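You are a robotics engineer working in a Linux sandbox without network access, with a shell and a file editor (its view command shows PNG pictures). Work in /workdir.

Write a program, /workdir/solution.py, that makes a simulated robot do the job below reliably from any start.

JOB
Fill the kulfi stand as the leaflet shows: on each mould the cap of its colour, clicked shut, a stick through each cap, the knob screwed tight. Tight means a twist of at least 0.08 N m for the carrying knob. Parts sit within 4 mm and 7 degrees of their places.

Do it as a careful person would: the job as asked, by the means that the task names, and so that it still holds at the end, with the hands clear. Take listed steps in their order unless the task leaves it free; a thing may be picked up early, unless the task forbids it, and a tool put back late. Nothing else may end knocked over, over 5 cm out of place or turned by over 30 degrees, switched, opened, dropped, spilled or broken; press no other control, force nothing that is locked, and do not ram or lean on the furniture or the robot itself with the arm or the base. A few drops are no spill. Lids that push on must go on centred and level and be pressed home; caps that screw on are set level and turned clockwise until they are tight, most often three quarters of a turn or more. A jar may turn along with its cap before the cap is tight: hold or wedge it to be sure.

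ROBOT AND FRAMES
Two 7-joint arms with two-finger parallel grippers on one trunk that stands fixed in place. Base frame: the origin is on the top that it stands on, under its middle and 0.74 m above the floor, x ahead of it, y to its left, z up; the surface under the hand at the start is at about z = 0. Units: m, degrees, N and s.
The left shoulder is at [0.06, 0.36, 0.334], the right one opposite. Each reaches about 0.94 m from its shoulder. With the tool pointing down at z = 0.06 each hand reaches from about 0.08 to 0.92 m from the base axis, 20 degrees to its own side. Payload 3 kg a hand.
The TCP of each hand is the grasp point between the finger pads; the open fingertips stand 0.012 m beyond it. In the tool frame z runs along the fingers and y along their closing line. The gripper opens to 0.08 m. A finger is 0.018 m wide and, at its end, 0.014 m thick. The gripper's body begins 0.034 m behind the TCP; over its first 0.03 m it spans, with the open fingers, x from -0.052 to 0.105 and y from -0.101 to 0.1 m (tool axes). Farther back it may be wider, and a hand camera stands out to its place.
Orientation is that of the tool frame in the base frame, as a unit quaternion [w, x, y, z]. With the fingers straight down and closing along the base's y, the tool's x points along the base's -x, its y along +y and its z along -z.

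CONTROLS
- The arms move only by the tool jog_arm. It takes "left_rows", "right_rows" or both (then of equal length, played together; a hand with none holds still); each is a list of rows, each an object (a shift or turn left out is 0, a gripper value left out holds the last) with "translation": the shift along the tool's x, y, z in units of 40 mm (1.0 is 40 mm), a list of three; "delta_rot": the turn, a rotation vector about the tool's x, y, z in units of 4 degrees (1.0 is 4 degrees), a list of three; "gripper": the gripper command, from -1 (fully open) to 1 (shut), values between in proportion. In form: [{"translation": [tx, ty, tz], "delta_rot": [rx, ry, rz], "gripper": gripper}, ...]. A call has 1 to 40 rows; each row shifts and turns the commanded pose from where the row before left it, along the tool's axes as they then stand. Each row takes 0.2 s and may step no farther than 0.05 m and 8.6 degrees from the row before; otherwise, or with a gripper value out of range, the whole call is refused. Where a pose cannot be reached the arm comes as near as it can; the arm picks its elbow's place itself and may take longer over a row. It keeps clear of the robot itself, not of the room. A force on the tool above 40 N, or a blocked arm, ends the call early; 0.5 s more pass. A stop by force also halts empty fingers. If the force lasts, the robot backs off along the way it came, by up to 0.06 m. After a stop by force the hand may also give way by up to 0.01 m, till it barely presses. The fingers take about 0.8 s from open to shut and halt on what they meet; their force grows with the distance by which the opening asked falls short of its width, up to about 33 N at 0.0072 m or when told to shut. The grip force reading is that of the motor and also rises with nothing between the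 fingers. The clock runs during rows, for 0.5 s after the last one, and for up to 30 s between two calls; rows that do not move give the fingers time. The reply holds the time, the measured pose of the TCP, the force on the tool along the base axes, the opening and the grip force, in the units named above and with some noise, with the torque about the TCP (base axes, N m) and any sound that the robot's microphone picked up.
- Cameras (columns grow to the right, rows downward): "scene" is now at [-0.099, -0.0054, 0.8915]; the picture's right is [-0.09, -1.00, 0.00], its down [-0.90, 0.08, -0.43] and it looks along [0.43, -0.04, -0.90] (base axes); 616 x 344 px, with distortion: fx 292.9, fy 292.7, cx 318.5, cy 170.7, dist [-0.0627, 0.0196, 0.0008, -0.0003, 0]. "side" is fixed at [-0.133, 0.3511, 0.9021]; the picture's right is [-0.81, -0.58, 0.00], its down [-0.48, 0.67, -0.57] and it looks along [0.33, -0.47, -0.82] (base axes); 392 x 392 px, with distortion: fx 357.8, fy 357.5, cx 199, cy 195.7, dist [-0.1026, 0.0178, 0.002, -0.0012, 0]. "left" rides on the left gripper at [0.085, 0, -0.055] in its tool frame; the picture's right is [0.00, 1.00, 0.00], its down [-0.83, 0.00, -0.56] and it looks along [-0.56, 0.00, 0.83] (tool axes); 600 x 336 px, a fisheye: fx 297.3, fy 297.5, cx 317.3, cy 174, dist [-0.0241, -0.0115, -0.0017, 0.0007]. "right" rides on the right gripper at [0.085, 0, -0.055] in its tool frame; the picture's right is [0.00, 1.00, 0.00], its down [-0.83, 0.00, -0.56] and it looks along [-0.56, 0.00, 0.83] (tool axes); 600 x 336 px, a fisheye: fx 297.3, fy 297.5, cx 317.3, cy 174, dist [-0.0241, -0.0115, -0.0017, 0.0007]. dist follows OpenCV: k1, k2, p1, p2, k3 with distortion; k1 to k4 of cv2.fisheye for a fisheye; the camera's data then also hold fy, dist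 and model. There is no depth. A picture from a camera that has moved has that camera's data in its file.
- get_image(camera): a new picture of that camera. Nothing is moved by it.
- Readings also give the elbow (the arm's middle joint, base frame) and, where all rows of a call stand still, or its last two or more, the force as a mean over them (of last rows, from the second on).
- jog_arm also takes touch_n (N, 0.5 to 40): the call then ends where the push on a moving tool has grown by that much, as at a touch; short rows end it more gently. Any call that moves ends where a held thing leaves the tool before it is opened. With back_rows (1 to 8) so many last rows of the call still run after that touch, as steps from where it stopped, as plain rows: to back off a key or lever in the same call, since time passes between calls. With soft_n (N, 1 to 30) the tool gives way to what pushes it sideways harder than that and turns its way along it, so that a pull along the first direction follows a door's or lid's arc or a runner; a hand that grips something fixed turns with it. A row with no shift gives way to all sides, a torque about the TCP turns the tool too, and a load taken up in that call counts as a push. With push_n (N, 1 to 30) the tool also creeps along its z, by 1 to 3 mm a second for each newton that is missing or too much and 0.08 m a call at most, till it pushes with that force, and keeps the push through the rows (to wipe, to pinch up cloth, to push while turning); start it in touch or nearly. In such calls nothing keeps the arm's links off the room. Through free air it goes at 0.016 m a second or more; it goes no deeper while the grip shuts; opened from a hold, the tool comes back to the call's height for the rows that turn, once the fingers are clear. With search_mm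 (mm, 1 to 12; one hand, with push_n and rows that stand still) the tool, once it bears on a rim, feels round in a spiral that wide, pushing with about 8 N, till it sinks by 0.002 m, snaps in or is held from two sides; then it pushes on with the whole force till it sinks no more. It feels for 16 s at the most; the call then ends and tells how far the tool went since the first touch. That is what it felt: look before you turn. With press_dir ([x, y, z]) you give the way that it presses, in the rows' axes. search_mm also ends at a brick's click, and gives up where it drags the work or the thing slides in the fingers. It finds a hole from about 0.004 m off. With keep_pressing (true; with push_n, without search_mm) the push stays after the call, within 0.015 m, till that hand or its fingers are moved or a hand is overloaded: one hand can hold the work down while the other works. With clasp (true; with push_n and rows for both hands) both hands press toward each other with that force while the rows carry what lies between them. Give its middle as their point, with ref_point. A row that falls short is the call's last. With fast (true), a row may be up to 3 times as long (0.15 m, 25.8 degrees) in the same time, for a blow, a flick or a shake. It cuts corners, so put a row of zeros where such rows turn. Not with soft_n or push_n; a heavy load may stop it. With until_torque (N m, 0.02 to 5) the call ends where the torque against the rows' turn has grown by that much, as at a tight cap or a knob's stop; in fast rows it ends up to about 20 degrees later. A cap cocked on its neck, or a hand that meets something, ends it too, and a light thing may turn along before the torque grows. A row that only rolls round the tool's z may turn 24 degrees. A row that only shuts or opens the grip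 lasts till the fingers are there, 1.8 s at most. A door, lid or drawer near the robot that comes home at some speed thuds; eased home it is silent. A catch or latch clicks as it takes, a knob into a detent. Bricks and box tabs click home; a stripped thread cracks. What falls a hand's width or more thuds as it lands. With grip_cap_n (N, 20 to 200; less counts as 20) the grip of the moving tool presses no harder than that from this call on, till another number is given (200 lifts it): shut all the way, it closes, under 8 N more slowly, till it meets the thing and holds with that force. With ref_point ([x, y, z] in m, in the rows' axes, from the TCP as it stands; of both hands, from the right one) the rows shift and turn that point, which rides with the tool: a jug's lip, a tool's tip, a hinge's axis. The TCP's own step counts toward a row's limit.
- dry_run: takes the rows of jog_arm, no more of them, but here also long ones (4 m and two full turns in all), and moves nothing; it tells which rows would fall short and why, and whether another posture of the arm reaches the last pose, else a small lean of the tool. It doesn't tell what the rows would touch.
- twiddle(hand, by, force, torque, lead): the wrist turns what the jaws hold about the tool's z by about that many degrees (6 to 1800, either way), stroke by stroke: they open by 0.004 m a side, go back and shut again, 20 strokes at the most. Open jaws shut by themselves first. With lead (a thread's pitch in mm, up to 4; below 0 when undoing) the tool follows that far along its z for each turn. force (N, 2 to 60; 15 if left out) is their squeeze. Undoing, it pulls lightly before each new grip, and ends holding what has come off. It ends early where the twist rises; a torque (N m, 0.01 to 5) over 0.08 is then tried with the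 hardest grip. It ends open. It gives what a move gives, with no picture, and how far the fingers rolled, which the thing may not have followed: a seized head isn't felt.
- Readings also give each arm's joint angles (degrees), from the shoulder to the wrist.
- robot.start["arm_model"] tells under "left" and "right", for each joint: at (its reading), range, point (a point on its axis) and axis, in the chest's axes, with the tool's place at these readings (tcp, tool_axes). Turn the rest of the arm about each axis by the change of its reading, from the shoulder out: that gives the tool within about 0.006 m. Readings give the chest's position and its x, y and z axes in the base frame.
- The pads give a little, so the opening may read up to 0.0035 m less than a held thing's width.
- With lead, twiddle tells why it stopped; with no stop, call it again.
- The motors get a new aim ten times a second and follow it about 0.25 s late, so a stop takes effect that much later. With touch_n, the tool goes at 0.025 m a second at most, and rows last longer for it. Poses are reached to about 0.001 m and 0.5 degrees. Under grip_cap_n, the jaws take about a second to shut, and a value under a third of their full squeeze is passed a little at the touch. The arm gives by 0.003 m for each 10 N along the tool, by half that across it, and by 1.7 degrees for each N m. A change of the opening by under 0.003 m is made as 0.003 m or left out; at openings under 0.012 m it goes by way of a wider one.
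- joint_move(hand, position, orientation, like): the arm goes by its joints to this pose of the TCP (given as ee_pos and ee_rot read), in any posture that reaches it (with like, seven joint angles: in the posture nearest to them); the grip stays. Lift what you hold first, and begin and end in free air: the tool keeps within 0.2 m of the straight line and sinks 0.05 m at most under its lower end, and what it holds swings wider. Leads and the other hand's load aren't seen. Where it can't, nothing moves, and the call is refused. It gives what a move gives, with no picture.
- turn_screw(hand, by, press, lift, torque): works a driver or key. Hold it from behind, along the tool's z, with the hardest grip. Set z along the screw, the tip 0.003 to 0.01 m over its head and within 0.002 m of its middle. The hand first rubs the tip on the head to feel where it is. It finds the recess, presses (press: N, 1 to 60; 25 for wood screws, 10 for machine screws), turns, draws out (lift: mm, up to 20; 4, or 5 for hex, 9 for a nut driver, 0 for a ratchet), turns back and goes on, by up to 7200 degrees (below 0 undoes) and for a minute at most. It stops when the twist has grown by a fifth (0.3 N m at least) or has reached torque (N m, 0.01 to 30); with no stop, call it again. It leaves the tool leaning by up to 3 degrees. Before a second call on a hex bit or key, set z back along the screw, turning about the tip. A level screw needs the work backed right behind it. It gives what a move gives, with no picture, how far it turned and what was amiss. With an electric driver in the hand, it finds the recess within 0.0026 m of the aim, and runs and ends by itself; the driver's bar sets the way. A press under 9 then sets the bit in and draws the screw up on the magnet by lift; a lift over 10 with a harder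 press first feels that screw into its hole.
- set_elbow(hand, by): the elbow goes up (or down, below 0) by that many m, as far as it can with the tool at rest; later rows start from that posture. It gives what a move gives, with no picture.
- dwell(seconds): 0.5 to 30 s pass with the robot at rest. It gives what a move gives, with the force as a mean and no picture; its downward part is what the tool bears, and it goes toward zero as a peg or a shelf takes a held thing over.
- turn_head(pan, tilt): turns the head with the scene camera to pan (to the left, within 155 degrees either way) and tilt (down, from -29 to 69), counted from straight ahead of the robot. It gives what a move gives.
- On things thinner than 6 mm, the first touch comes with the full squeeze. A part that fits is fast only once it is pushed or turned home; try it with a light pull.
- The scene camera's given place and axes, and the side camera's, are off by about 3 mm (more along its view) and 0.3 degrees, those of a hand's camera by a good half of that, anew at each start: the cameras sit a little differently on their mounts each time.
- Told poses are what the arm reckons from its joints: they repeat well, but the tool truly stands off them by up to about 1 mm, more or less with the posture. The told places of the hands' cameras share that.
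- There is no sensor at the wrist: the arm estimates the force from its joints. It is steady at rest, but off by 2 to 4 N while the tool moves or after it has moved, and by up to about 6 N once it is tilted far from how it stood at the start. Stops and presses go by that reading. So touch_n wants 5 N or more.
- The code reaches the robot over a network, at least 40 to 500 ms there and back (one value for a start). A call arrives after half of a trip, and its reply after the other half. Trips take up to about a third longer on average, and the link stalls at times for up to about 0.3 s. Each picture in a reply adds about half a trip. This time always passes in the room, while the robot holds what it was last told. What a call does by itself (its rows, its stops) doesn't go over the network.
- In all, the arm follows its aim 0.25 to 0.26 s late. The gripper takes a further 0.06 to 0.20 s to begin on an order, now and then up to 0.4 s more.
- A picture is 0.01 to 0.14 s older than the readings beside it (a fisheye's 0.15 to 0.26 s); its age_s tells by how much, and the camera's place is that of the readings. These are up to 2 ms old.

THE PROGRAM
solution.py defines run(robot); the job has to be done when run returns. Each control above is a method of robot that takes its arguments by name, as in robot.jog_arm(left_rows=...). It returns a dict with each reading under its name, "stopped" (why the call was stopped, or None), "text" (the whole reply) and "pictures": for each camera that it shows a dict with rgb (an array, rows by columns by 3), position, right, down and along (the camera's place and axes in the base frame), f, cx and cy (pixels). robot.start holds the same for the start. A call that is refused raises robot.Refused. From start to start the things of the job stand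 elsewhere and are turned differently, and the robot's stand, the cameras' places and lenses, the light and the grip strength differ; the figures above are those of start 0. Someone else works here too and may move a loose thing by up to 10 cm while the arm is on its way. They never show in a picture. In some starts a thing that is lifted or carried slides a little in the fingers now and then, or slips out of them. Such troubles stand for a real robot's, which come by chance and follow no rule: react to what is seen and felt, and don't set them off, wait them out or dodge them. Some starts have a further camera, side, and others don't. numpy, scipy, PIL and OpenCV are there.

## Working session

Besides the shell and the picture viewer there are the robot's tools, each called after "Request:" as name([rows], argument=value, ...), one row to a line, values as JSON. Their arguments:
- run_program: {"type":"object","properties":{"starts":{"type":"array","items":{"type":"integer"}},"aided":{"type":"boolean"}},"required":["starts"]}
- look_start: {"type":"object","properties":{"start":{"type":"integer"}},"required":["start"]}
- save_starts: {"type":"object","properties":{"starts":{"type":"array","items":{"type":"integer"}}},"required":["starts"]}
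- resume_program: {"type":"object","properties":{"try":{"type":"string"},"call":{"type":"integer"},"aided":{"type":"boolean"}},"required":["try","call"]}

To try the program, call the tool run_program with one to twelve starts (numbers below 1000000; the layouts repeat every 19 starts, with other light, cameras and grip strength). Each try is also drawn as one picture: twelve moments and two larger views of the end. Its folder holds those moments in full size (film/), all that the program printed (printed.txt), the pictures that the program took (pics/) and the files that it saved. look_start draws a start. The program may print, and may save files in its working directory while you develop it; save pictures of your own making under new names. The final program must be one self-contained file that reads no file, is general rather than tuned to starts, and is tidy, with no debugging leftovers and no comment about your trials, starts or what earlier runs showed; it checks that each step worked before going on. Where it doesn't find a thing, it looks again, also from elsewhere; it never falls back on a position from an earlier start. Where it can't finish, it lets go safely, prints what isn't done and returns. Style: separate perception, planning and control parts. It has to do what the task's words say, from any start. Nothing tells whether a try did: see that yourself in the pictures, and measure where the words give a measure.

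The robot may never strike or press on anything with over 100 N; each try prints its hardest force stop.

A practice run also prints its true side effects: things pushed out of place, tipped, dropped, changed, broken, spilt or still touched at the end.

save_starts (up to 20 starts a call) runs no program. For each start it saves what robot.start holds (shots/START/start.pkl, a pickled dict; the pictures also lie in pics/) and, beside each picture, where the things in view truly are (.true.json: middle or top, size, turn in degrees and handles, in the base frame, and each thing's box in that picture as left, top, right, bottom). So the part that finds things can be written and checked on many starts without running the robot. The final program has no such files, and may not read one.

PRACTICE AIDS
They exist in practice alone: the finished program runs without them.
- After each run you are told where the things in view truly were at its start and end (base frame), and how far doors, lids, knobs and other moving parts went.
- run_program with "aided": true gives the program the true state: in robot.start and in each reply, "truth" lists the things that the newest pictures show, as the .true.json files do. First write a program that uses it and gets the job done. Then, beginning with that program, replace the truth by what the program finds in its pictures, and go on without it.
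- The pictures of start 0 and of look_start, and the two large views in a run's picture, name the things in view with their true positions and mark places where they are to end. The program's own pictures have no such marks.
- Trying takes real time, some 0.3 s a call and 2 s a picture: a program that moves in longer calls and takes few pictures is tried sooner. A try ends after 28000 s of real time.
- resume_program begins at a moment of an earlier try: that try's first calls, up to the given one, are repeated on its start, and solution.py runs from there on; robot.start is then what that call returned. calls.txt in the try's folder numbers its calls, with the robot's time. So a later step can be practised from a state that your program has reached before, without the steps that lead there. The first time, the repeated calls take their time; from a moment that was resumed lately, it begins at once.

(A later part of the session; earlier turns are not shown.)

```bash
cd /workdir; cat src/d_planning.py
```

```text
# ======================================================================================
# Planning: tool poses, the arms' kinematics, clearances, and the choice of a way
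# ======================================================================================
# A pose is [x, y, z, yaw, pitch]: at yaw 0 and pitch 0 the fingers point down and the hand's camera is on
# the robot's side; pitch tips the fingers towards the camera's side.

TRAVEL_HEIGHT = 0.31  # of the TCP, where a hand begins and ends a move by the joints
HOVER_HEIGHT = 0.22   # of the TCP, where an empty hand is clear of all things
CARRY_HEIGHT = 0.185  # of a carried part's foot
CLOSE_OVER = 0.04     # how far over its grasp a hand halts for a close look
LIMIT_MARGIN = 4.0
STRETCHED_ELBOW = 33.0
WIDEST_SWING = 120.0
FARTHEST_BACK = -64.0  # of the shoulder, on a way from one posture to another
BERTH = 0.018
PARKED = np.array([0.0, -25.0, -70.0, 118.0, 0.0, 85.0, -45.0])
NEAREST_LEAFLET = np.array([0.49, 0.0])  # the room is taken to be this tight until the leaflet has been seen
BASE_PLATE = np.array([0.123, 0.14, 0.08])  # how far the hand's corners keep from either arm's foot
HEAD_POLE = (np.array([0.04, 0.0, 0.0]), np.array([-0.1, 0.0, 0.9]), 0.07)


def turns_about(axis, angles):
    cross = np.cross(np.eye(3), axis)
    angles = np.radians(angles)[..., None, None]
    return np.eye(3) + np.sin(angles) * cross + (1 - np.cos(angles)) * (cross @ cross)


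def tool_axes(poses):
    return turns_about(UP, poses[..., 3]) @ np.diag([-1.0, 1.0, -1.0]) @ turns_about([0, 1.0, 0], poses[..., 4])


def pose_of(position, axes):
    return np.r_[position, np.degrees([np.arctan2(-axes[0, 1], axes[1, 1]), np.arctan2(axes[2, 0], -axes[2, 2])])]


def wrap(angle):
    return (angle + 180.0) % 360.0 - 180.0


def at_height(poses, height):
    raised = np.array(poses, float)
    raised[..., 2] = height
    return raised


def lifted(poses, by):
    return at_height(poses, np.asarray(poses)[..., 2] + by)


def way_up(poses, sidestep, height):
    """The corners of the way from a grasp up to the height: straight, or with a step aside close over the grasp."""
    if not sidestep.any():
        return [at_height(poses, height)]
    aside = lifted(poses, CLOSE_OVER) + np.r_[sidestep, 0, 0, 0]
    return [lifted(poses, CLOSE_OVER), aside, at_height(aside, height)]


def distance_to_segment(points, start, end):
    span = end - start
    share = np.clip(((points - start) * span).sum(-1) / (span ** 2).sum(-1), 0, 1)
    return np.linalg.norm(points - start - share[..., None] * span, axis=-1)


def hand_underside(opening):
    """Points on the lower faces of fingers, gripper body and camera, in the tool's axes."""
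    def patch(x0, x1, y0, y1, z0, z1):
        x, y = np.meshgrid(np.linspace(x0, x1, 2 + int((x1 - x0) / 0.009)),
                           np.linspace(y0, y1, 2 + int((y1 - y0) / 0.009)))
        return np.stack([x, y, z0 + (z1 - z0) * (y - y0) / (y1 - y0)], -1).reshape(-1, 3)

    pad = opening / 2
    finger = np.vstack([patch(-0.009, 0.009, pad, pad + 0.014, 0.012, 0.012),
                        patch(-0.01, 0.01, pad + 0.014, pad + 0.034, -0.002, -0.022)])
    return np.vstack([finger, finger * [1, -1, 1], patch(-0.031, 0.031, -0.101, 0.101, -0.034, -0.034),
                      patch(-0.052, -0.036, -0.03, 0.03, -0.034, -0.034),
                      patch(0.04, 0.105, -0.035, 0.035, -0.034, -0.034)])


class Space:
    """What stands in the arms' way: the room, and the things of the job as upright columns (x, y, radius, top)."""

    def __init__(self, bodies=(), trays=(), leaflet=None):
        self.trays = trays
        self.columns = [(*body.at(body.shape.height / 2)[:2],
                         body.shape.radius + body.shape.height / 2 * np.hypot(*body.axis[:2]),
                         max(body.foot[2], body.at(body.shape.height)[2]) + body.shape.radius * np.hypot(*body.axis[:2]))
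                        for body in bodies]
        self.origin, self.doubt = (NEAREST_LEAFLET, 0.14) if leaflet is None else (leaflet, 0.04)

    def room_gap(self, points):
        """How far points are from the table, the leaning leaflet, and the wall with its rack and its door frame."""
        x, y, z = np.moveaxis(points - [*self.origin, 0.0], -1, 0)
        leaflet = np.maximum((0.55 * z - x) * 0.87, z - 0.27)
        rack = np.maximum.reduce([-0.15 - x, 0.615 - self.doubt - y, 0.28 - z])
        door_frame = np.maximum(0.05 - x, 0.69 - self.doubt + y)
        return np.minimum.reduce([z, leaflet, 0.17 - x, rack, door_frame])

    def column_gap(self, points):
        gap = np.full(points.shape[:-1], 1.0)
        lowest = points[..., 2].min(initial=1.0)
        for x, y, radius, top in self.columns:
            if top > lowest - 0.12:
                beside = np.hypot(points[..., 0] - x, points[..., 1] - y) - radius
                gap = np.minimum(gap, np.maximum(beside, points[..., 2] - top))
        return gap

    def hand_gap(self, poses, opening):
        """How much room the hand has at each pose, and on its way straight down to it."""
        points = poses[:, None, :3] + hand_underside(opening) @ tool_axes(poses).transpose(0, 2, 1)
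        rims = [np.maximum(np.abs(tray.beyond_rim(points)) - 0.004, points[..., 2] - TRAY_RIM) for tray in self.trays]
        return np.minimum.reduce([self.column_gap(points), self.room_gap(points + 0.01 * UP), *rims]).min(1)


class Arm:
    """One arm's kinematics, for many postures (joint angles) at once."""

    HAND_CORNERS = np.array([[x, y, z] for z in (-0.04, -0.09) for x, y in
                             ((0.0, -0.085), (0.0, 0.085), (-0.035, 0.0), (0.088, 0.0))] + [[0.0, 0.0, 0.0]])
    NATURAL = np.array([[-100, 100], [-45, 50], [-100, 100], [70, 165], [-150, 150], [-10, 110], [-45, -45]])

    def __init__(self, model, chest):
        self.reference = np.array(model["at"], float)
        self.limits = np.array(model["range"], float)
        self.limits[[0, 2]] = self.limits[[0, 2]].clip(-WIDEST_SWING, WIDEST_SWING)
        self.limits[3, 0] = STRETCHED_ELBOW
        self.pivots = np.array(model["point"]) + chest
        self.axes = unit(np.array(model["axis"], float))
        self.tcp = np.array(model["tcp"]) + chest
        self.tool = np.array(model["tool_axes"], float).T
        self.base = self.pivots[0]
        self.neighbours = [HEAD_POLE]

    def frames(self, postures):
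        """The joints' pivots and axes, the TCP and the tool's axes."""
        rot, shift = np.tile(np.eye(3), (len(postures), 1, 1)), np.zeros((len(postures), 3))
        pivots, axes = [], []
        for pivot, axis, angle in zip(self.pivots, self.axes, (postures - self.reference).T):
            pivots.append(rot @ pivot + shift)
            axes.append(rot @ axis)
            rot = rot @ turns_about(axis, angle)
            shift = pivots[-1] - rot @ pivot
        return np.stack(pivots, 1), np.stack(axes, 1), rot @ self.tcp + shift, rot @ self.tool

    def reach(self, postures, poses, steps, any_yaw=False):
        """Moves to the poses by least joint motion, as the robot does; gives the postures and what they miss by."""
        wanted = tool_axes(poses)
        for step in range(steps + 1):
            pivots, axes, tcp, tool = self.frames(postures)
            turn = np.cross(tool, wanted, axis=1)
            error = np.hstack([poses[:, :3] - tcp, turn[..., 2] if any_yaw else turn.sum(2) / 2])
            if step == steps:
                upside_down = (tool[..., 2] * wanted[..., 2]).sum(1) < 0
                return postures, np.abs(error).max(1) + upside_down
            jacobian = np.concatenate([np.cross(axes, tcp[:, None] - pivots), axes], 2)
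            gram = jacobian.transpose(0, 2, 1) @ jacobian + 2e-5 * np.eye(6)
            change = np.degrees(jacobian @ np.linalg.solve(gram, error[..., None]))[..., 0]
            postures = postures + change / np.maximum(np.abs(change).max(1, keepdims=True) / 20, 1)

    def way(self, start, end, count):
        """Poses from start to end (left out: the start), bent round the arm's base."""
        def polar(poses):
            flat = poses[..., :2] - self.base[:2]
            return np.concatenate([np.linalg.norm(flat, axis=-1)[..., None],
                                   np.arctan2(flat[..., 1:], flat[..., :1]), poses[..., 2:]], -1)

        share = np.linspace(0, 1, count + 1)[1:].reshape(-1, *[1] * np.ndim(start))
        way = polar(start) + share * (polar(end) - polar(start))
        way[..., :2] = self.base[:2] + way[..., :1] * np.stack([np.cos(way[..., 1]), np.sin(way[..., 1])], -1)
        return way

    def at_ease(self, poses):
        """The poses, pushed a little away from either arm's base where near it, and drawn in where far out."""
        eased = np.array(poses, float)
        for base, far in ((self.base[:2], 0.66), (self.base[:2] * [1, -1], np.inf)):
            radius = np.linalg.norm(poses[..., :2] - base, axis=-1, keepdims=True)
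            eased[..., :2] += unit(poses[..., :2] - base) * np.clip(np.clip(radius, 0.34, far) - radius, -0.1, 0.07)
        return eased

    def spheres(self, postures):
        """Spheres that fill the hand, and those that fill the forearm; and the upper arm's capsules."""
        pivots, axes, tcp, tool = self.frames(postures)
        shoulder, elbow, wrist = (pivots[:, [i]] for i in (0, 3, 5))
        hand = tcp[:, None] + self.HAND_CORNERS @ tool.transpose(0, 2, 1)
        links = np.concatenate([elbow, (elbow + wrist) / 2, (elbow + 3 * wrist) / 4, wrist, wrist + 0.06 * axes[:, [5]],
                                wrist - 0.06 * axes[:, [5]], (tcp - 0.18 * tool[..., 2])[:, None]], 1)
        across = 0.065 * axes[:, [1]]
        capsules = [(shoulder * [1, 1, 0], shoulder, 0.075), (shoulder - across, shoulder + across, 0.065),
                    (shoulder, elbow, 0.07)]
        return hand, links, capsules

    def capsules(self, posture):
        """The whole arm in one posture as capsules (start, end, radius), with the berth that the other arm gives it."""
        hand, links, capsules = self.spheres(posture[None])
        capsules += [(links[0, 0], links[0, 3], 0.08), (links[0, 3], hand[0, -1], 0.11)]
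        return [(start, end, radius + BERTH) for start, end, radius in capsules]

    def clearance(self, postures, space):
        """How far hand and forearm stay from the rest of the robot and the room, and the forearm from the things."""
        hand, links, own = self.spheres(postures)
        gaps = [np.minimum(space.room_gap(links), space.column_gap(links)) - 0.062, space.room_gap(hand[:, 4:8]) - 0.02,
                (np.abs(np.abs(hand) - np.abs(self.base) * [1, 1, 0]) - BASE_PLATE).max(2)]
        for start, end, radius in own + self.neighbours:
            gaps.append(distance_to_segment(hand, start, end) - radius - 0.022)
        for start, end, radius in own[:2] + self.neighbours:
            gaps.append(distance_to_segment(links, start, end) - radius - 0.058)
        return np.concatenate(gaps, 1).min(1)

    def strain(self, postures, space):
        """A cost that grows near the joints' limits and where clearance is short; infinite beyond."""
        gap = self.clearance(postures, space)
        slack = np.minimum(postures - self.limits[:, 0], self.limits[:, 1] - postures).min(1) - LIMIT_MARGIN
        return np.where((gap > 0) & (slack > 0), np.exp(-gap.clip(0) / 0.015) + np.exp(-slack.clip(0) / 5), np.inf)

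    def follow(self, postures, corners, space):
        """Plays ways from corner to corner (each an array of poses); gives the last postures and the worst strains."""
        postures, worst = postures.copy(), np.zeros(len(postures))
        for start, end in zip(corners, corners[1:]):
            span = np.abs(end - start).max(0, initial=0) / [0.04, 0.04, 0.04, 15.0, 15.0]
            for poses in self.way(start, end, int(span.max()) + 2):
                live = np.isfinite(worst)
                postures[live], miss = self.reach(postures[live], poses[live], 3)
                strain = np.maximum(worst[live], self.strain(postures[live], space))
                worst[live] = np.where(miss < 0.002, strain, np.inf)
        return postures, worst

    def postures_at(self, poses):
        """A spread of postures for each of the poses, which share their position; and which pose each is for."""
        seeds = np.random.default_rng(1).uniform(*self.NATURAL.T, (240, 7))
        seeds[:120, [2, 4]] *= 0.3
        tipped = np.repeat(poses[:1], len(seeds), 0)
        tipped[:, 3:] = poses[np.arange(len(seeds)) % len(poses), 3:]
        seeds, miss = self.reach(seeds, tipped, 25, any_yaw=True)
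        seeds = seeds[(miss < 0.05) & (seeds[:, 3] > 25)]
        seeds = seeds[np.argsort(np.abs(seeds[:, [2, 4]]).sum(1))]
        seeds = seeds[np.sort(np.unique(np.round(seeds[:, [0, 2, 4]] / 22), axis=0, return_index=True)[1])][:60]
        index = np.tile(np.arange(len(poses)), len(seeds))
        postures = np.repeat(seeds, len(poses), 0)
        _, axes, _, tool = self.frames(postures)
        wanted = tool_axes(poses[index])[..., 1]
        roll = np.arctan2((np.cross(tool[..., 1], wanted) * axes[:, 6]).sum(1), (tool[..., 1] * wanted).sum(1))
        middle = self.limits[6].mean()
        postures[:, 6] = middle + wrap(postures[:, 6] + np.degrees(roll) - middle)
        postures, miss = self.reach(postures, poses[index], 8)
        return postures[miss < 0.001], index[miss < 0.001]


def awkwardness(postures):
    """A small cost for an elbow or a wrist that is swung aside."""
    return (postures[:, 2] / 100) ** 2 + (postures[:, 4] / 200) ** 2


@dataclass
class Plan:
    """How one hand gets to a pose: the posture to travel to, and what that and all that follows costs."""
    hand: str
    pose: np.ndarray
    sidestep: np.ndarray
    posture: np.ndarray
    cost: float


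def plan_carries(arm, postures, starts, ends, costs, space):
    """For each start, the best of the end poses (each kept at the start's pitch) to go over to and sink to.

    Gives those poses, with the yaw unwrapped the way the hand is to turn, and the ways' costs.
    """
    each = 2 * len(ends)
    postures, starts = np.repeat(postures, each, 0), np.repeat(starts, each, 0)
    goals = np.tile(np.repeat(ends, 2, 0), (len(starts) // each, 1))
    turn = wrap(goals[:, 3] - starts[:, 3])
    turn[1::2] -= 360 * np.sign(turn[1::2] + 1e-9)
    goals[:, 3] = starts[:, 3] + turn
    over = at_height(goals, starts[:, 2])
    total = np.tile(np.repeat(costs, 2), len(starts) // each) + np.abs(turn) / 500
    live = np.abs(turn) < 290
    total[~live] = np.inf
    postures, across = arm.follow(postures[live], [starts[live], over[live]], space)
    postures, down = arm.follow(postures, [over[live], goals[live]], space)
    total[live] += across + down + awkwardness(postures)
    best = total.reshape(-1, each).argmin(1) + np.arange(0, len(total), each)
    return goals[best], total[best]


def plan_approach(hand, arm, poses, costs, sidestep, space, onward):
    """The best plan for coming down to one of the poses; None if there is none.

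    onward(postures, poses) gives the cost of what is to follow from there.
    """
    postures, index = arm.postures_at(poses)
    cost = costs[index] + awkwardness(postures) + arm.strain(postures, space)
    keep = np.argsort(cost)[:min(700, np.isfinite(cost).sum())]
    postures, poses, cost = postures[keep], poses[index[keep]], cost[keep]
    corners = [poses, *way_up(poses, sidestep, HOVER_HEIGHT)]
    entries, strain = arm.follow(postures, corners + [arm.at_ease(at_height(corners[-1], TRAVEL_HEIGHT))], space)
    cost = cost + strain
    keep = np.argsort(cost)[:min(300, np.isfinite(cost).sum())]
    if len(keep):
        cost[keep] += onward(postures[keep], poses[keep])
    for i in sorted(keep, key=cost.__getitem__)[:5]:
        if cost[i] < np.inf and plan_travel(arm, PARKED, entries[i], space):
            return Plan(hand, poses[i], sidestep, entries[i], cost[i])
    return None


def plan_travel(arm, start, goal, space, variant=0):
    """Postures, a short hop apart, that take an arm from start to goal high above the work; None if there are none.

    Each variant gives another way.
    """
    def plain(posture):
        """Two untwisted postures that face the same way: one upright, one drawn in."""
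        swing = np.clip(posture[0] + 0.8 * posture[2], -80, 60)
        return [np.r_[max(swing, 0), shoulder, min(swing, 0), elbow, 0, 85, posture[6]]
                for shoulder, elbow in ((-15, 120), (FARTHEST_BACK, 150))]

    def room(postures):
        hand, links, _ = arm.spheres(postures)
        wrist_out = np.linalg.norm((links[:, 3] - arm.base)[:, :2], axis=1)
        return np.minimum.reduce([hand[..., 2].min(1) - 0.215, space.room_gap(hand).min(1) - 0.03,
                                  wrist_out - 0.075, arm.clearance(postures, space)])

    def free(firsts, lasts):
        """Which straight ways have room; next to an end that is short of room they may be so too."""
        way = np.linspace(firsts, lasts, 25)
        away = np.abs(way[..., None, :6] - ends[:, :6]).max(-1)
        least = (room(ends) - 0.002 + 0.001 * (away - 10).clip(0)).min(-1).clip(None, 0)
        return (room(way.reshape(-1, 7)).reshape(least.shape) > least).all(0)

    def length(firsts, lasts):
        return np.linalg.norm((lasts - firsts) * [1, 1, 1, 1, 0.5, 0.5, 0.2], axis=-1)

    ends, random = np.array([start, goal]), np.random.default_rng(variant)
    if not variant and free(ends[:1], ends[1:])[0]:
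        return short_hops(arm, ends)
    stops = random.dirichlet([0.3, 0.3, 0.15, 0.4, 0.15, 0.4], 900) @ np.array([*ends, *plain(start), *plain(goal)])
    stops = np.clip(stops + random.normal(0, 1, (900, 7)) * random.uniform(5, 22, (900, 1)),
                    arm.limits[:, 0] + 8, arm.limits[:, 1] - 8)
    stops[:, 1] = stops[:, 1].clip(FARTHEST_BACK)
    stops = stops[room(stops) > 0]
    firsts, lasts = (np.flatnonzero(free(end, stops)) for end in ends)
    if not len(firsts) or not len(lasts):
        return None
    pairs = np.vstack([np.tile(np.intersect1d(firsts, lasts), (2, 1)).T,
                       np.c_[random.choice(firsts, 4000), random.choice(lasts, 4000)]])
    first, last = stops[pairs.T]
    cost = length(start, first) + length(first, last) + length(last, goal) + 40 * (pairs[:, 0] != pairs[:, 1])
    for batch in np.array_split(np.argsort(cost), 10):
        found = pairs[batch[free(first[batch], last[batch])]]
        if len(found):
            return short_hops(arm, [start, *stops[list(dict.fromkeys(found[0]))], goal])
    return None


def short_hops(arm, route):
    """Divides a route of postures so that on each hop the tool keeps near a straight line."""
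    hops = []
    for first, last in zip(route, route[1:]):
        tcp = arm.frames(np.linspace(first, last, 25))[2]
        bow = distance_to_segment(tcp, tcp[0], tcp[-1] + 1e-6).max()
        sag = min(tcp[0, 2], tcp[-1, 2]) - tcp[:, 2].min()
        hops += list(np.linspace(first, last, int(np.sqrt(max(bow / 0.12, sag / 0.03))) + 2)[1:])
    return hops


def pose_for(grip, foot, yaw):
    """The pose at which a part (grip: where it is in the tool's axes) stands upright with its foot at that point."""
    pose = np.array([0.0, 0.0, 0.0, yaw, np.degrees(np.arctan2(grip.axis[0], -grip.axis[2]))])
    pose[:3] = foot - tool_axes(pose) @ grip.foot
    return pose


def grasp_poses(kind, body, yaws, pitch):
    """Poses that take an upright part; a tipped hand holds it higher, for its fingers' corners to clear the floor."""
    cos, sin = heading(abs(pitch))
    point = body.at(kind.grasp + FINGERTIP * (cos - 1) + FINGER_WIDTH / 2 * sin)
    return np.array([[*point, yaw, pitch] for yaw in yaws])


@dataclass
class Aim:
    """Where a part's foot is to go, the hand's yaws that may put it there, and a cost for each."""
    foot: np.ndarray
    yaws: np.ndarray
    costs: np.ndarray

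    def poses(self, kind, grip, space):
        """The poses that have the held part there with room for the hand to let go, and their costs."""
        poses = np.array([pose_for(grip, self.foot, wrap(yaw)) for yaw in self.yaws])
        roomy = space.hand_gap(poses, kind.opening) > 0.002
        return poses[roomy], self.costs[roomy]


def aim_at_rest(foot):
    return Aim(foot, np.arange(0.0, 360.0, 36.0), np.zeros(10))


def aim_at_home(kind, colour, scene):
    """At a ring the hand keeps its camera outside, where the post is not in its way."""
    foot = scene.home(kind, colour).foot
    if kind is KNOBS:
        return aim_at_rest(foot)
    aside = np.array([0.0, -12.0, 12.0] + [-45.0, 45.0] * (kind is STICKS))
    return Aim(foot, scene.stand.bearing(colour) + 180 + aside, np.sqrt(np.abs(aside) / 130))


def carry_height(kind):
    """Where the TCP is when a held part clears all that stands on the table."""
    return CARRY_HEIGHT + kind.grasp


def waiting_height(kind):
    """Where a held part's foot waits over its place; a stick's end waits where it shows against the plain cap."""
    return kind.ledges[0] + (0.028 if kind is STICKS else 0.014)


def sidesteps_for(arm, body, space):
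    """No step aside; and for a part near an arm's base, where it is cramped, also a step away from that."""
    base = min(arm.base[:2], arm.base[:2] * [1, -1], key=lambda base: np.linalg.norm(body.foot[:2] - base))
    step = 0.07 * unit(body.foot[:2] - base)
    swept = np.vstack([circle(body.foot + np.r_[share * step, CLOSE_OVER], body.shape.radius) for share in (0.5, 1)])
    if np.linalg.norm(body.foot[:2] - base) < 0.32 and space.column_gap(swept).min() > 0.005:
        return [np.zeros(2), step]
    return [np.zeros(2)]


def roomy_grasps(kind, body, pitch, sidestep, space):
    """Grasp poses all round a part to which the hand can come down, and how much room it has at each."""
    poses = grasp_poses(kind, body, np.arange(-185.0, 175.0, 5.0), pitch)
    passed = [poses] + [lifted(poses, CLOSE_OVER) + np.r_[share * sidestep, 0, 0, 0]
                        for share in (0.3, 0.6, 1) if sidestep.any()]
    gaps = np.min([space.hand_gap(each, kind.opening) for each in passed], 0)
    best = (gaps.reshape(-1, 3) + [0, 0.001, 0]).argmax(1) + np.arange(0, len(poses), 3)
    best = best[gaps[best] >= 0.004]
    return poses[best], gaps[best]


def plan_pick(arms, space, kind, body, aim, bias):
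    """The best plan for taking a part so that it can be brought to the aim; None if there is none.

    bias(hand, pitch) gives a cost to begin with.
    """
    options = [(bias(hand, pitch) + abs(pitch) / 10 + 0.7 * sidestep.any(), hand, pitch, sidestep)
               for hand in arms for pitch in (0.0, -14.0, 14.0, -26.0, 26.0, -38.0, 38.0)
               for sidestep in sidesteps_for(arms[hand], body, space)]
    best = None
    for extra, hand, pitch, sidestep in sorted(options, key=lambda option: option[0]):
        if best and best.cost < extra + 1.2:
            break
        arm, (poses, gaps) = arms[hand], roomy_grasps(kind, body, pitch, sidestep, space)
        if not len(poses):
            continue
        axes = tool_axes(poses[0])
        ends, costs = aim.poses(kind, body.moved((axes.T, -axes.T @ poses[0, :3])), space)
        if not len(ends):
            continue

        def onward(postures, starts):
            corners = [starts, *way_up(starts, sidestep, carry_height(kind))]
            postures, lift = arm.follow(postures, corners, space)
            return lift + plan_carries(arm, postures, corners[-1], ends, costs, space)[1]

        plan = plan_approach(hand, arm, poses, extra + 2 * np.exp(-gaps / 0.008), sidestep, space, onward)
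        if plan and (best is None or plan.cost < best.cost):
            best = plan
    return best


def lookout(plan, point):
    """The highest pose on a plan's way down from which the hand's camera has the point well inside its picture."""
    top = way_up(plan.pose, plan.sidestep, HOVER_HEIGHT)[-1]
    for height in np.linspace(HOVER_HEIGHT, plan.pose[2] + CLOSE_OVER, 8):
        pose = at_height(top, height)
        right, down, along = CAMERA_AXES @ ((point - pose[:3]) @ tool_axes(pose) - CAMERA_MOUNT)
        if abs(down) < 0.42 * along and abs(right) < 0.9 * along:
            break
    return pose


def plan_view(arm, place, space):
    """A posture with the hand at the place and its camera looking about straight down; None if there is none."""
    poses = np.array([[*place, yaw, 29.0] for yaw in (0.0, -20.0, 20.0)])
    postures, index = arm.postures_at(poses)
    cost = arm.strain(postures, space) + awkwardness(postures) + (index > 0) if len(index) else [np.inf]
    return postures[np.argmin(cost)] if np.isfinite(cost).any() else None
```

```bash
cd /workdir; cat src/e_control.py src/f_job.py
```

```text
# ======================================================================================
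# Control: one hand's moves, grip and pictures
# ======================================================================================

FULL_OPENING = 0.08
GUARD = 7.0  # N: the push at which a careful move ends


class Trouble(Exception):
    """A step did not work out."""


class Refusal(Trouble):
    """The robot did not accept a call."""


class Hand:
    """Drives one arm and keeps its latest readings."""

    def __init__(self, robot, side, readings):
        self.robot, self.side, self.readings = robot, side, readings
        self.arm = Arm(robot.start["arm_model"][side], np.array(robot.start["chest position"]))
        self.mount = CAMERA_MOUNT
        self.commanded = None  # the TCP and axes that the arm was last told, where they are known
        self.sounds = []

    def call(self, control, **arguments):
        try:
            reply = getattr(self.robot, control)(**arguments)
        except self.robot.Refused as refusal:
            raise Refusal(f"{control} was refused: {refusal}") from refusal
        self.readings.update(reply)
        if reply.get("heard"):
            self.sounds.append(str(reply["heard"]))
        return reply

    def reading(self, name):
        return np.array(self.readings[f"{self.side}_{name}"], float)

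    @property
    def axes(self):
        return Rotation.from_quat(np.roll(self.reading("ee_rot"), -1)).as_matrix()

    @property
    def pose(self):
        return pose_of(self.reading("ee_pos"), self.axes)

    @property
    def posture(self):
        return self.reading("joint angles")

    @property
    def opening(self):
        return float(self.reading("gripper_width"))

    def jog(self, rows, **options):
        return self.call("jog_arm", **{f"{self.side}_rows": rows}, **options)

    def play(self, poses, **options):
        """Jogs through the poses; tells whether something stopped it."""
        position, axes = self.commanded or (self.pose[:3], self.axes)
        rows = []
        for pose, next_axes in zip(poses, tool_axes(poses)):
            turn = Rotation.from_matrix(axes.T @ next_axes).as_rotvec(degrees=True)
            rows.append({"translation": ((pose[:3] - position) @ axes / 0.04).tolist(),
                         "delta_rot": (turn / 4).tolist()})
            position, axes = pose[:3], next_axes
        reply = self.jog(rows, **options)
        self.commanded = None if reply["stopped"] or "out of reach" in reply["text"] else (position, axes)
        return bool(reply["stopped"])

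    def move(self, goal, step=0.035, turn=0.0, **options):
        """Moves to the pose, turning the way that is nearest to turn; tells whether something stopped it."""
        for _ in range(2):
            start, goal = self.pose, np.array(goal, float)
            goal[3] = start[3] + turn + wrap(goal[3] - start[3] - turn)
            span = goal - start
            count = int(max(1.15 * np.linalg.norm(span[:3]) / step, np.linalg.norm(span[3:]) / 7.0)) + 1
            for poses in np.array_split(self.arm.way(start, goal, count), count // 41 + 1):
                if self.play(poses, **options):
                    return True
            miss = np.linalg.norm(self.pose[:3] - goal[:3])
            if miss < 0.002 and abs(wrap(self.pose[3] - goal[3])) < 1.5:
                return False
            self.commanded, turn = None, 0.0
        if miss > 0.004 or abs(wrap(self.pose[3] - goal[3])) > 3:
            raise Trouble(f"the {self.side} hand fell short of its aim")
        return False

    def go(self, goal, **options):
        """A move through free air; one that goes down among the things is slow, and a touch ends it."""
        if goal[2] < min(self.pose[2], HOVER_HEIGHT) - 0.01:
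            options["touch_n"] = GUARD
        if self.move(goal, **options):
            raise Trouble(f"the {self.side} hand was stopped: {self.readings['stopped']}")

    def rise(self, height):
        if self.pose[2] < height - 0.002:
            self.go(at_height(self.pose, height))

    def feel_down(self, pose, slowly_from=0.008):
        """Sinks to a little below the pose, ending at a touch; tells whether there was one."""
        if self.pose[2] > pose[2] + slowly_from + 0.002 and self.move(lifted(pose, slowly_from), touch_n=GUARD):
            return True
        goal = lifted(pose, -0.007)
        rows = int(np.clip((self.pose[2] - goal[2]) / 0.0018, 2, 40))
        return self.play(self.arm.way(self.pose, goal, rows), touch_n=GUARD) or self.pose[2] > goal[2] + 0.002

    def travel(self, posture, space):
        """Takes the posture, by the joints and high above the work."""
        if np.abs(self.posture - posture).max() < 3:
            return
        if self.pose[2] < TRAVEL_HEIGHT - 0.02:
            self.rise(HOVER_HEIGHT)
            self.go(self.arm.at_ease(at_height(self.pose, TRAVEL_HEIGHT)))
        for variant in range(8):
            hops = plan_travel(self.arm, self.posture, posture, space, variant)
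            if hops:
                with suppress(Refusal):
                    return self.hop(np.array(hops))
        raise Trouble(f"no free way for the {self.side} arm")

    def hop(self, postures):
        _, _, positions, axes = self.arm.frames(postures)
        self.commanded = None
        for like, position, quaternion in zip(postures, positions, Rotation.from_matrix(axes).as_quat()):
            if self.call("joint_move", hand=self.side, position=position.tolist(),
                         orientation=np.roll(quaternion, 1).tolist(), like=like.tolist())["stopped"]:
                raise Trouble(f"the {self.side} arm was stopped on its way")
        self.commanded = positions[-1], axes[-1]

    def press(self, force, seconds, **options):
        """Presses straight down with that force."""
        self.jog([{}] * round(seconds / 0.2), push_n=force, press_dir=(-UP @ self.axes).tolist(), **options)
        self.commanded = None

    def screw(self, angle, torque):
        """Turns what lies between the jaws down a fine thread; tells whether it has come tight."""
        reply = self.call("twiddle", hand=self.side, by=angle, force=20, torque=torque, lead=1.0)
        self.commanded = None
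        return "torque asked" in (reply["stopped"] or "")

    def grip(self, opening):
        self.jog([{"gripper": float(np.clip(1 - 2 * opening / FULL_OPENING, -1, 1))}])

    def look(self):
        """A picture of the hand's camera, taken at rest."""
        self.call("dwell", seconds=0.5)
        picture = self.call("get_image", camera=self.side)["pictures"][self.side]
        return View(picture, self.reading("ee_pos"), self.opening, self.mount)


# ======================================================================================
# The job
# ======================================================================================

SURVEY_PLACES = np.array([[0.39, 0.07, 0.35], [0.29, 0.21, 0.35], [0.39, 0.33, 0.35]])  # of the left hand
SURVEY_SHIFTS = np.array([[0.0, 0.0, 0.0], [-0.04, 0.05, -0.03], [0.03, -0.04, 0.03]])
TIGHT = 0.15  # N m
ATTEMPTS = 6


class Job:
    """Takes the parts to the stand one by one, with one hand at a time."""

    def __init__(self, robot):
        readings = dict(robot.start)
        self.hands = {side: Hand(robot, side, readings) for side in HANDS}
        self.arms = {side: hand.arm for side, hand in self.hands.items()}
        for side, other in (HANDS, HANDS[::-1]):
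            self.arms[side].neighbours += self.arms[other].capsules(PARKED)
        self.hand = self.hands["right"]
        self.scene = Scene()
        self.surveys = 0
        self.held = None   # the part in the hand, with its body in the tool's axes
        self.way_out = []  # the corners of the way up from a grasp, while the hand is on it
        self.step = None
        self.tried = []    # the steps, hands and pitches that were tried
        self.sounds = {step: [] for step in STEPS}  # what was heard during each step
        self.faults = dict.fromkeys(STEPS, "not reached")  # the steps that are not done, and why

    def space(self, without=None):
        return Space(self.scene.assembly() + self.scene.loose_bodies(without), self.scene.trays, self.scene.leaflet)

    # ---- looking about

    def get_ready(self):
        for hand in self.hands.values():
            hand.rise(0.34)
            hand.go(np.r_[min(hand.pose[0], 0.42), hand.pose[1:]])
            mount, support = find_mount(hand.look())
            if support > 0.4:
                hand.mount = mount
        self.use("left")

    def use(self, side):
        """Parks the other arm."""
        self.hands[HANDS[1 - HANDS.index(side)]].travel(PARKED, self.space())
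        self.hand = self.hands[side]

    def survey(self):
        """Looks over the whole table with both hands, each time from other places."""
        places, views = SURVEY_PLACES + SURVEY_SHIFTS[self.surveys % len(SURVEY_SHIFTS)], []
        self.surveys += 1
        for side in sorted(HANDS, key=lambda side: side != self.hand.side):
            self.use(side)
            for place in places[::-1] if views else places:
                posture = plan_view(self.hand.arm, place * [1, 1 if side == "left" else -1, 1], self.space())
                if posture is not None:
                    self.hand.travel(posture, self.space())
                    views.append(self.hand.look())
        self.scene.take_survey(views)

    # ---- taking, carrying and setting down

    def held_body(self):
        return self.held.body.moved((self.hand.axes, self.hand.pose[:3]))

    def hold(self, part, body, axes, tcp):
        self.held = replace(part, body=body.moved((axes.T, -axes.T @ tcp)))

    def is_gripping(self):
        return self.held is not None and abs(self.hand.opening - self.held.kind.width) < 0.003

    def check_grip(self):
        if not self.is_gripping():
            raise Trouble(f"the {self.held.kind.name} is not between the fingers")

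    def plan_for(self, part, aim, body=None):
        def bias(hand, pitch):
            return 0.8 * (hand != self.hand.side) + 0.7 * self.tried.count((self.step, hand, pitch)) ** 2

        return plan_pick(self.arms, self.space(part), part.kind, body or part.body, aim, bias)

    def sight(self, part, pose):
        """Looks at a loose part; gives the grasp pose for where it is now."""
        if not self.scene.track_part(self.hand.look(), part):
            raise Trouble(f"the {part.colour} {part.kind.name} is not where it was")
        return grasp_poses(part.kind, part.body, [pose[3]], pose[4])[0]

    def approach(self, plan, opening):
        """Brings the plan's hand high over the plan's pose."""
        self.tried.append((self.step, plan.hand, plan.pose[4]))
        self.use(plan.hand)
        self.hand.travel(plan.posture, self.space())
        self.hand.grip(opening)
        self.way_out = way_up(plan.pose, plan.sidestep, HOVER_HEIGHT)
        self.hand.go(self.way_out[-1])

    def pick(self, part, plan):
        """Takes a loose part and lifts it clear of all else."""
        self.approach(plan, part.kind.opening)
        hand, kind = self.hand, part.kind
        hand.go(lookout(plan, part.body.at(kind.rim[0])))
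        pose = self.sight(part, plan.pose)
        for corner in way_up(pose, plan.sidestep, HOVER_HEIGHT)[-2:0:-1] + [lifted(pose, CLOSE_OVER)]:
            hand.go(corner)
        hand.go(self.sight(part, pose))
        self.scene.take_up(part)
        hand.grip(0.0)
        self.hold(part, part.body, hand.axes, hand.pose[:3])
        self.held.body.foot[1] = 0.0
        self.check_grip()
        self.leave(carry_height(kind))
        self.check_grip()

    def leave(self, height=HOVER_HEIGHT):
        """Takes the hand up to the height, the way that it came."""
        for corner in self.way_out[:-1]:
            if corner[2] > self.hand.pose[2] - 0.01:
                self.hand.go(corner)
        self.way_out = []
        self.hand.rise(height)

    def carry(self, aims):
        """Takes the lifted part over the aim that is best to reach; gives that aim."""
        hand, kind, space, options = self.hand, self.held.kind, self.space(), []
        for aim in aims:
            ends, costs = aim.poses(kind, self.held.body, space)
            if len(ends):
                goals, costs = plan_carries(hand.arm, hand.posture[None], hand.pose[None], ends, costs, space)
                options.append((costs[0], goals[0], aim))
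        cost, goal, aim = min(options, key=lambda option: option[0], default=(np.inf, None, None))
        if not np.isfinite(cost):
            raise Trouble(f"there is no way to carry the {kind.name}")
        hand.go(at_height(goal, hand.pose[2]), turn=goal[3] - hand.pose[3])
        self.check_grip()
        return aim

    def look_at_held(self):
        """Sees how the part sits between the fingers."""
        view = self.hand.look()
        self.check_grip()
        body = track_held(view, self.held.body.moved((view.tool, view.tcp)))
        if body is None:
            raise Trouble(f"the held {self.held.kind.name} can't be made out")
        self.hold(self.held, body, view.tool, view.tcp)
        return view, body

    def release(self):
        self.hand.grip(self.held.kind.opening)
        self.held = None

    def set_down(self, places):
        """Stands the lifted part at one of the places."""
        foot = self.carry([aim_at_rest(place) for place in places]).foot
        with suppress(Trouble):
            self.look_at_held()
        self.check_grip()
        rest = pose_for(self.held.body, foot, self.hand.pose[3])
        self.hand.go(lifted(rest, CLOSE_OVER + 0.01))
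        self.hand.feel_down(rest)
        self.scene.loose.append(replace(self.held, body=upright(self.held.kind.shape, foot, foot[2])))
        self.release()
        self.leave()

    def shift(self, part, suits):
        """Moves a part to a free place that suits; tells whether there was a way."""
        for place in self.scene.free_places(part.kind, part):
            plan = suits(place) and self.plan_for(part, aim_at_rest(place))
            if plan:
                self.pick(part, plan)
                self.set_down([place])
                return True
        return False

    def make_way(self, part, aim):
        """For a part that can't go to its aim in one grasp: moves it to where it can, or else moves a neighbour off."""
        def distance(point):
            return np.linalg.norm((point - part.body.foot)[:2])

        neighbours = [other for other in self.scene.loose
                      if other is not part and other.kind is not STICKS and distance(other.body.foot) < 0.13]
        if not (self.shift(part, lambda place: self.plan_for(part, aim, upright(part.kind.shape, place, place[2])))
                or any(self.shift(other, lambda place: distance(place) > 0.15)
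                       for other in sorted(neighbours, key=lambda other: distance(other.body.foot)))):
            raise Trouble(f"there is no way to take the {part.colour} {part.kind.name}")

    def fetch(self, kind, colour):
        """Brings a part over its home on the stand."""
        if not self.scene.candidates(kind, colour):
            raise Trouble(f"the {kind.name} is not to be seen")
        aim = aim_at_home(kind, colour, self.scene)
        for _ in range(4):
            for part in self.scene.candidates(kind, colour):
                plan = self.plan_for(part, aim)
                if plan:
                    self.pick(part, plan)
                    self.carry([aim])
                    return
            self.make_way(part, aim)
        raise Trouble(f"the {kind.name} is hemmed in")

    # ---- fitting

    def line_up(self, colour):
        """Brings the held part's foot close over its place on the stand; gives the pose that has it home."""
        kind = self.held.kind
        for attempt in range(5):
            view, body = self.look_at_held()
            if not self.scene.track_stand(view, [body]):
                raise Trouble("the stand is not where it was")
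            foot, receiver = self.scene.home(kind, colour).foot, self.scene.receiver(kind, colour)
            if receiver and attempt:
                found, support = self.scene.locate(view, receiver, [body])
                if support >= LEAST_SUPPORT:
                    foot[:2] = found.foot[:2]
            home = pose_for(self.held.body, foot, self.hand.pose[3])
            if self.space().hand_gap(home[None], kind.opening)[0] < 0.0:
                raise Trouble(f"the {kind.name} has slid so far that the hand has no room at the stand")
            self.hand.go(lifted(home, waiting_height(kind) - kind.seat))
            if attempt and np.linalg.norm((foot - body.foot)[:2]) < 0.0015:
                break
        return home

    def lower(self, home):
        """Lowers the held part to its home, feeling round where it catches on a rim; tells whether it got there."""
        hand, kind = self.hand, self.held.kind
        for level in (*kind.ledges, kind.seat):
            if self.held_body().foot[2] < level - 0.003 or not hand.feel_down(lifted(home, level - kind.seat)):
                continue
            self.check_grip()
            foot = self.held_body().foot
            if foot[2] > kind.seat + kind.short and abs(foot[2] - level) < 0.004:
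                hand.press(8, 2, search_mm=3)
                self.check_grip()
                foot = self.held_body().foot
                home = np.r_[hand.pose[:2], home[2:]]
            if foot[2] <= kind.seat + kind.short or foot[2] > level - 0.003:
                return foot[2] <= kind.seat + kind.short
        return False

    def put_on(self, kind, colour):
        """Brings a part to the stand and lets go of it in its place."""
        self.fetch(kind, colour)
        for _ in range(3):
            home = self.line_up(colour)
            if self.lower(home) or kind is not STICKS and self.look_at_held()[1].foot[2] <= kind.seat + kind.short:
                foot = self.held_body().foot
                self.release()
                self.scene.fitted.append((kind, colour))
                return foot
            self.hand.rise(home[2] + waiting_height(kind) - kind.seat)
        raise Trouble(f"the {kind.name} did not go into its place")

    def finds_at_home(self, kind, colour):
        """Brings an empty hand over a part's home; tells whether the part is in it."""
        plan = self.plan_for(Part(kind, colour, self.scene.home(kind, colour)), aim_at_home(kind, colour, self.scene))
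        if plan is None:
            raise Trouble(f"there is no way to the {kind.name}")
        self.approach(plan, kind.opening)
        return self.scene.check_home(self.hand.look(), kind, colour, kind.short)

    def fingertips_onto(self, point, opening):
        """Sets the fingertips on a level top at the point; gives how much higher than that they meet it."""
        top = np.r_[point + FINGERTIP * UP, self.hand.pose[3], 0.0]
        self.hand.go(lifted(top, 0.01))
        self.hand.grip(opening)
        if not self.hand.feel_down(top):
            raise Trouble("the fingertips met nothing")
        return self.hand.pose[2] - top[2]

    def click_shut(self, foot):
        for _ in range(2):
            self.fingertips_onto(np.r_[foot[:2], CAPS.seat + CAPS.rim[0]], 0.023)
            self.hand.press(30, 2.4)
            if any("snap" in sound for sound in self.hand.sounds):
                return
        raise Trouble("the cap did not click")

    def screw_tight(self, foot):
        self.hand.go([*foot + KNOBS.grasp * UP, self.hand.pose[3], 0.0])
        if not any(self.hand.screw(900, TIGHT) for _ in range(5)):
            raise Trouble("the knob did not come tight")
        if self.fingertips_onto(np.r_[self.hand.pose[:2], KNOBS.seat + KNOB.height], 0.012) > 0.005:
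            raise Trouble("the knob has jammed before it was down")

    def take_step(self, kind, colour):
        """Puts a part on, unless it was set on before or has fallen into its home, and makes it fast."""
        if self.scene.stand is None:
            raise Trouble("the stand is not to be seen")
        if ((kind, colour) in self.scene.fitted or self.scene.lacks(kind, colour)) and self.finds_at_home(kind, colour):
            foot = self.scene.home(kind, colour).foot
        else:
            foot = self.put_on(kind, colour)
        if kind is CAPS:
            self.click_shut(foot)
        if kind is KNOBS:
            self.screw_tight(foot)
        self.leave()
        if not self.scene.check_home(self.hand.look(), kind, colour):
            raise Trouble(f"the {kind.name} is not to be seen on the stand")

    # ---- the whole

    def let_go(self):
        """Ends with the hand empty and clear of the work; what it still holds is stood at a free place."""
        if self.is_gripping():
            with suppress(Trouble):
                self.leave(carry_height(self.held.kind))
                self.set_down(self.scene.free_places(self.held.kind))
        if self.held:
            self.release()
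        self.leave()

    def attempt(self, kind, colour):
        """Takes a step; after a trouble it lets go and looks about anew."""
        self.step = kind, colour
        for hand in self.hands.values():
            hand.sounds = self.sounds[kind, colour]
        try:
            self.take_step(kind, colour)
            del self.faults[kind, colour]
        except Trouble as trouble:
            print(f"{colour} {kind.name}: {trouble}; looking again")
            self.faults[kind, colour] = str(trouble)
            for remedy in (self.let_go, self.survey):
                with suppress(Trouble):
                    remedy()

    def do(self):
        """Takes the leaflet's steps kind by kind; one that fails comes again after the others of its kind."""
        self.get_ready()
        self.survey()
        for kind in KINDS:
            for colour in ATTEMPTS * [colour for step_kind, colour in STEPS if step_kind is kind]:
                if (BELOW.get(kind), colour) in self.faults:
                    self.faults[kind, colour] = f"its {BELOW[kind].name} is not done"
                elif (kind, colour) in self.faults:
                    self.attempt(kind, colour)
        self.hand.travel(PARKED, self.space())


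def run(robot):
    job = Job(robot)
    try:
        job.do()
    except Trouble as trouble:
        print(f"Stopped: {trouble}")
    for (kind, colour), fault in job.faults.items():
        print(f"Not done: {colour} {kind.name} ({fault})")
```

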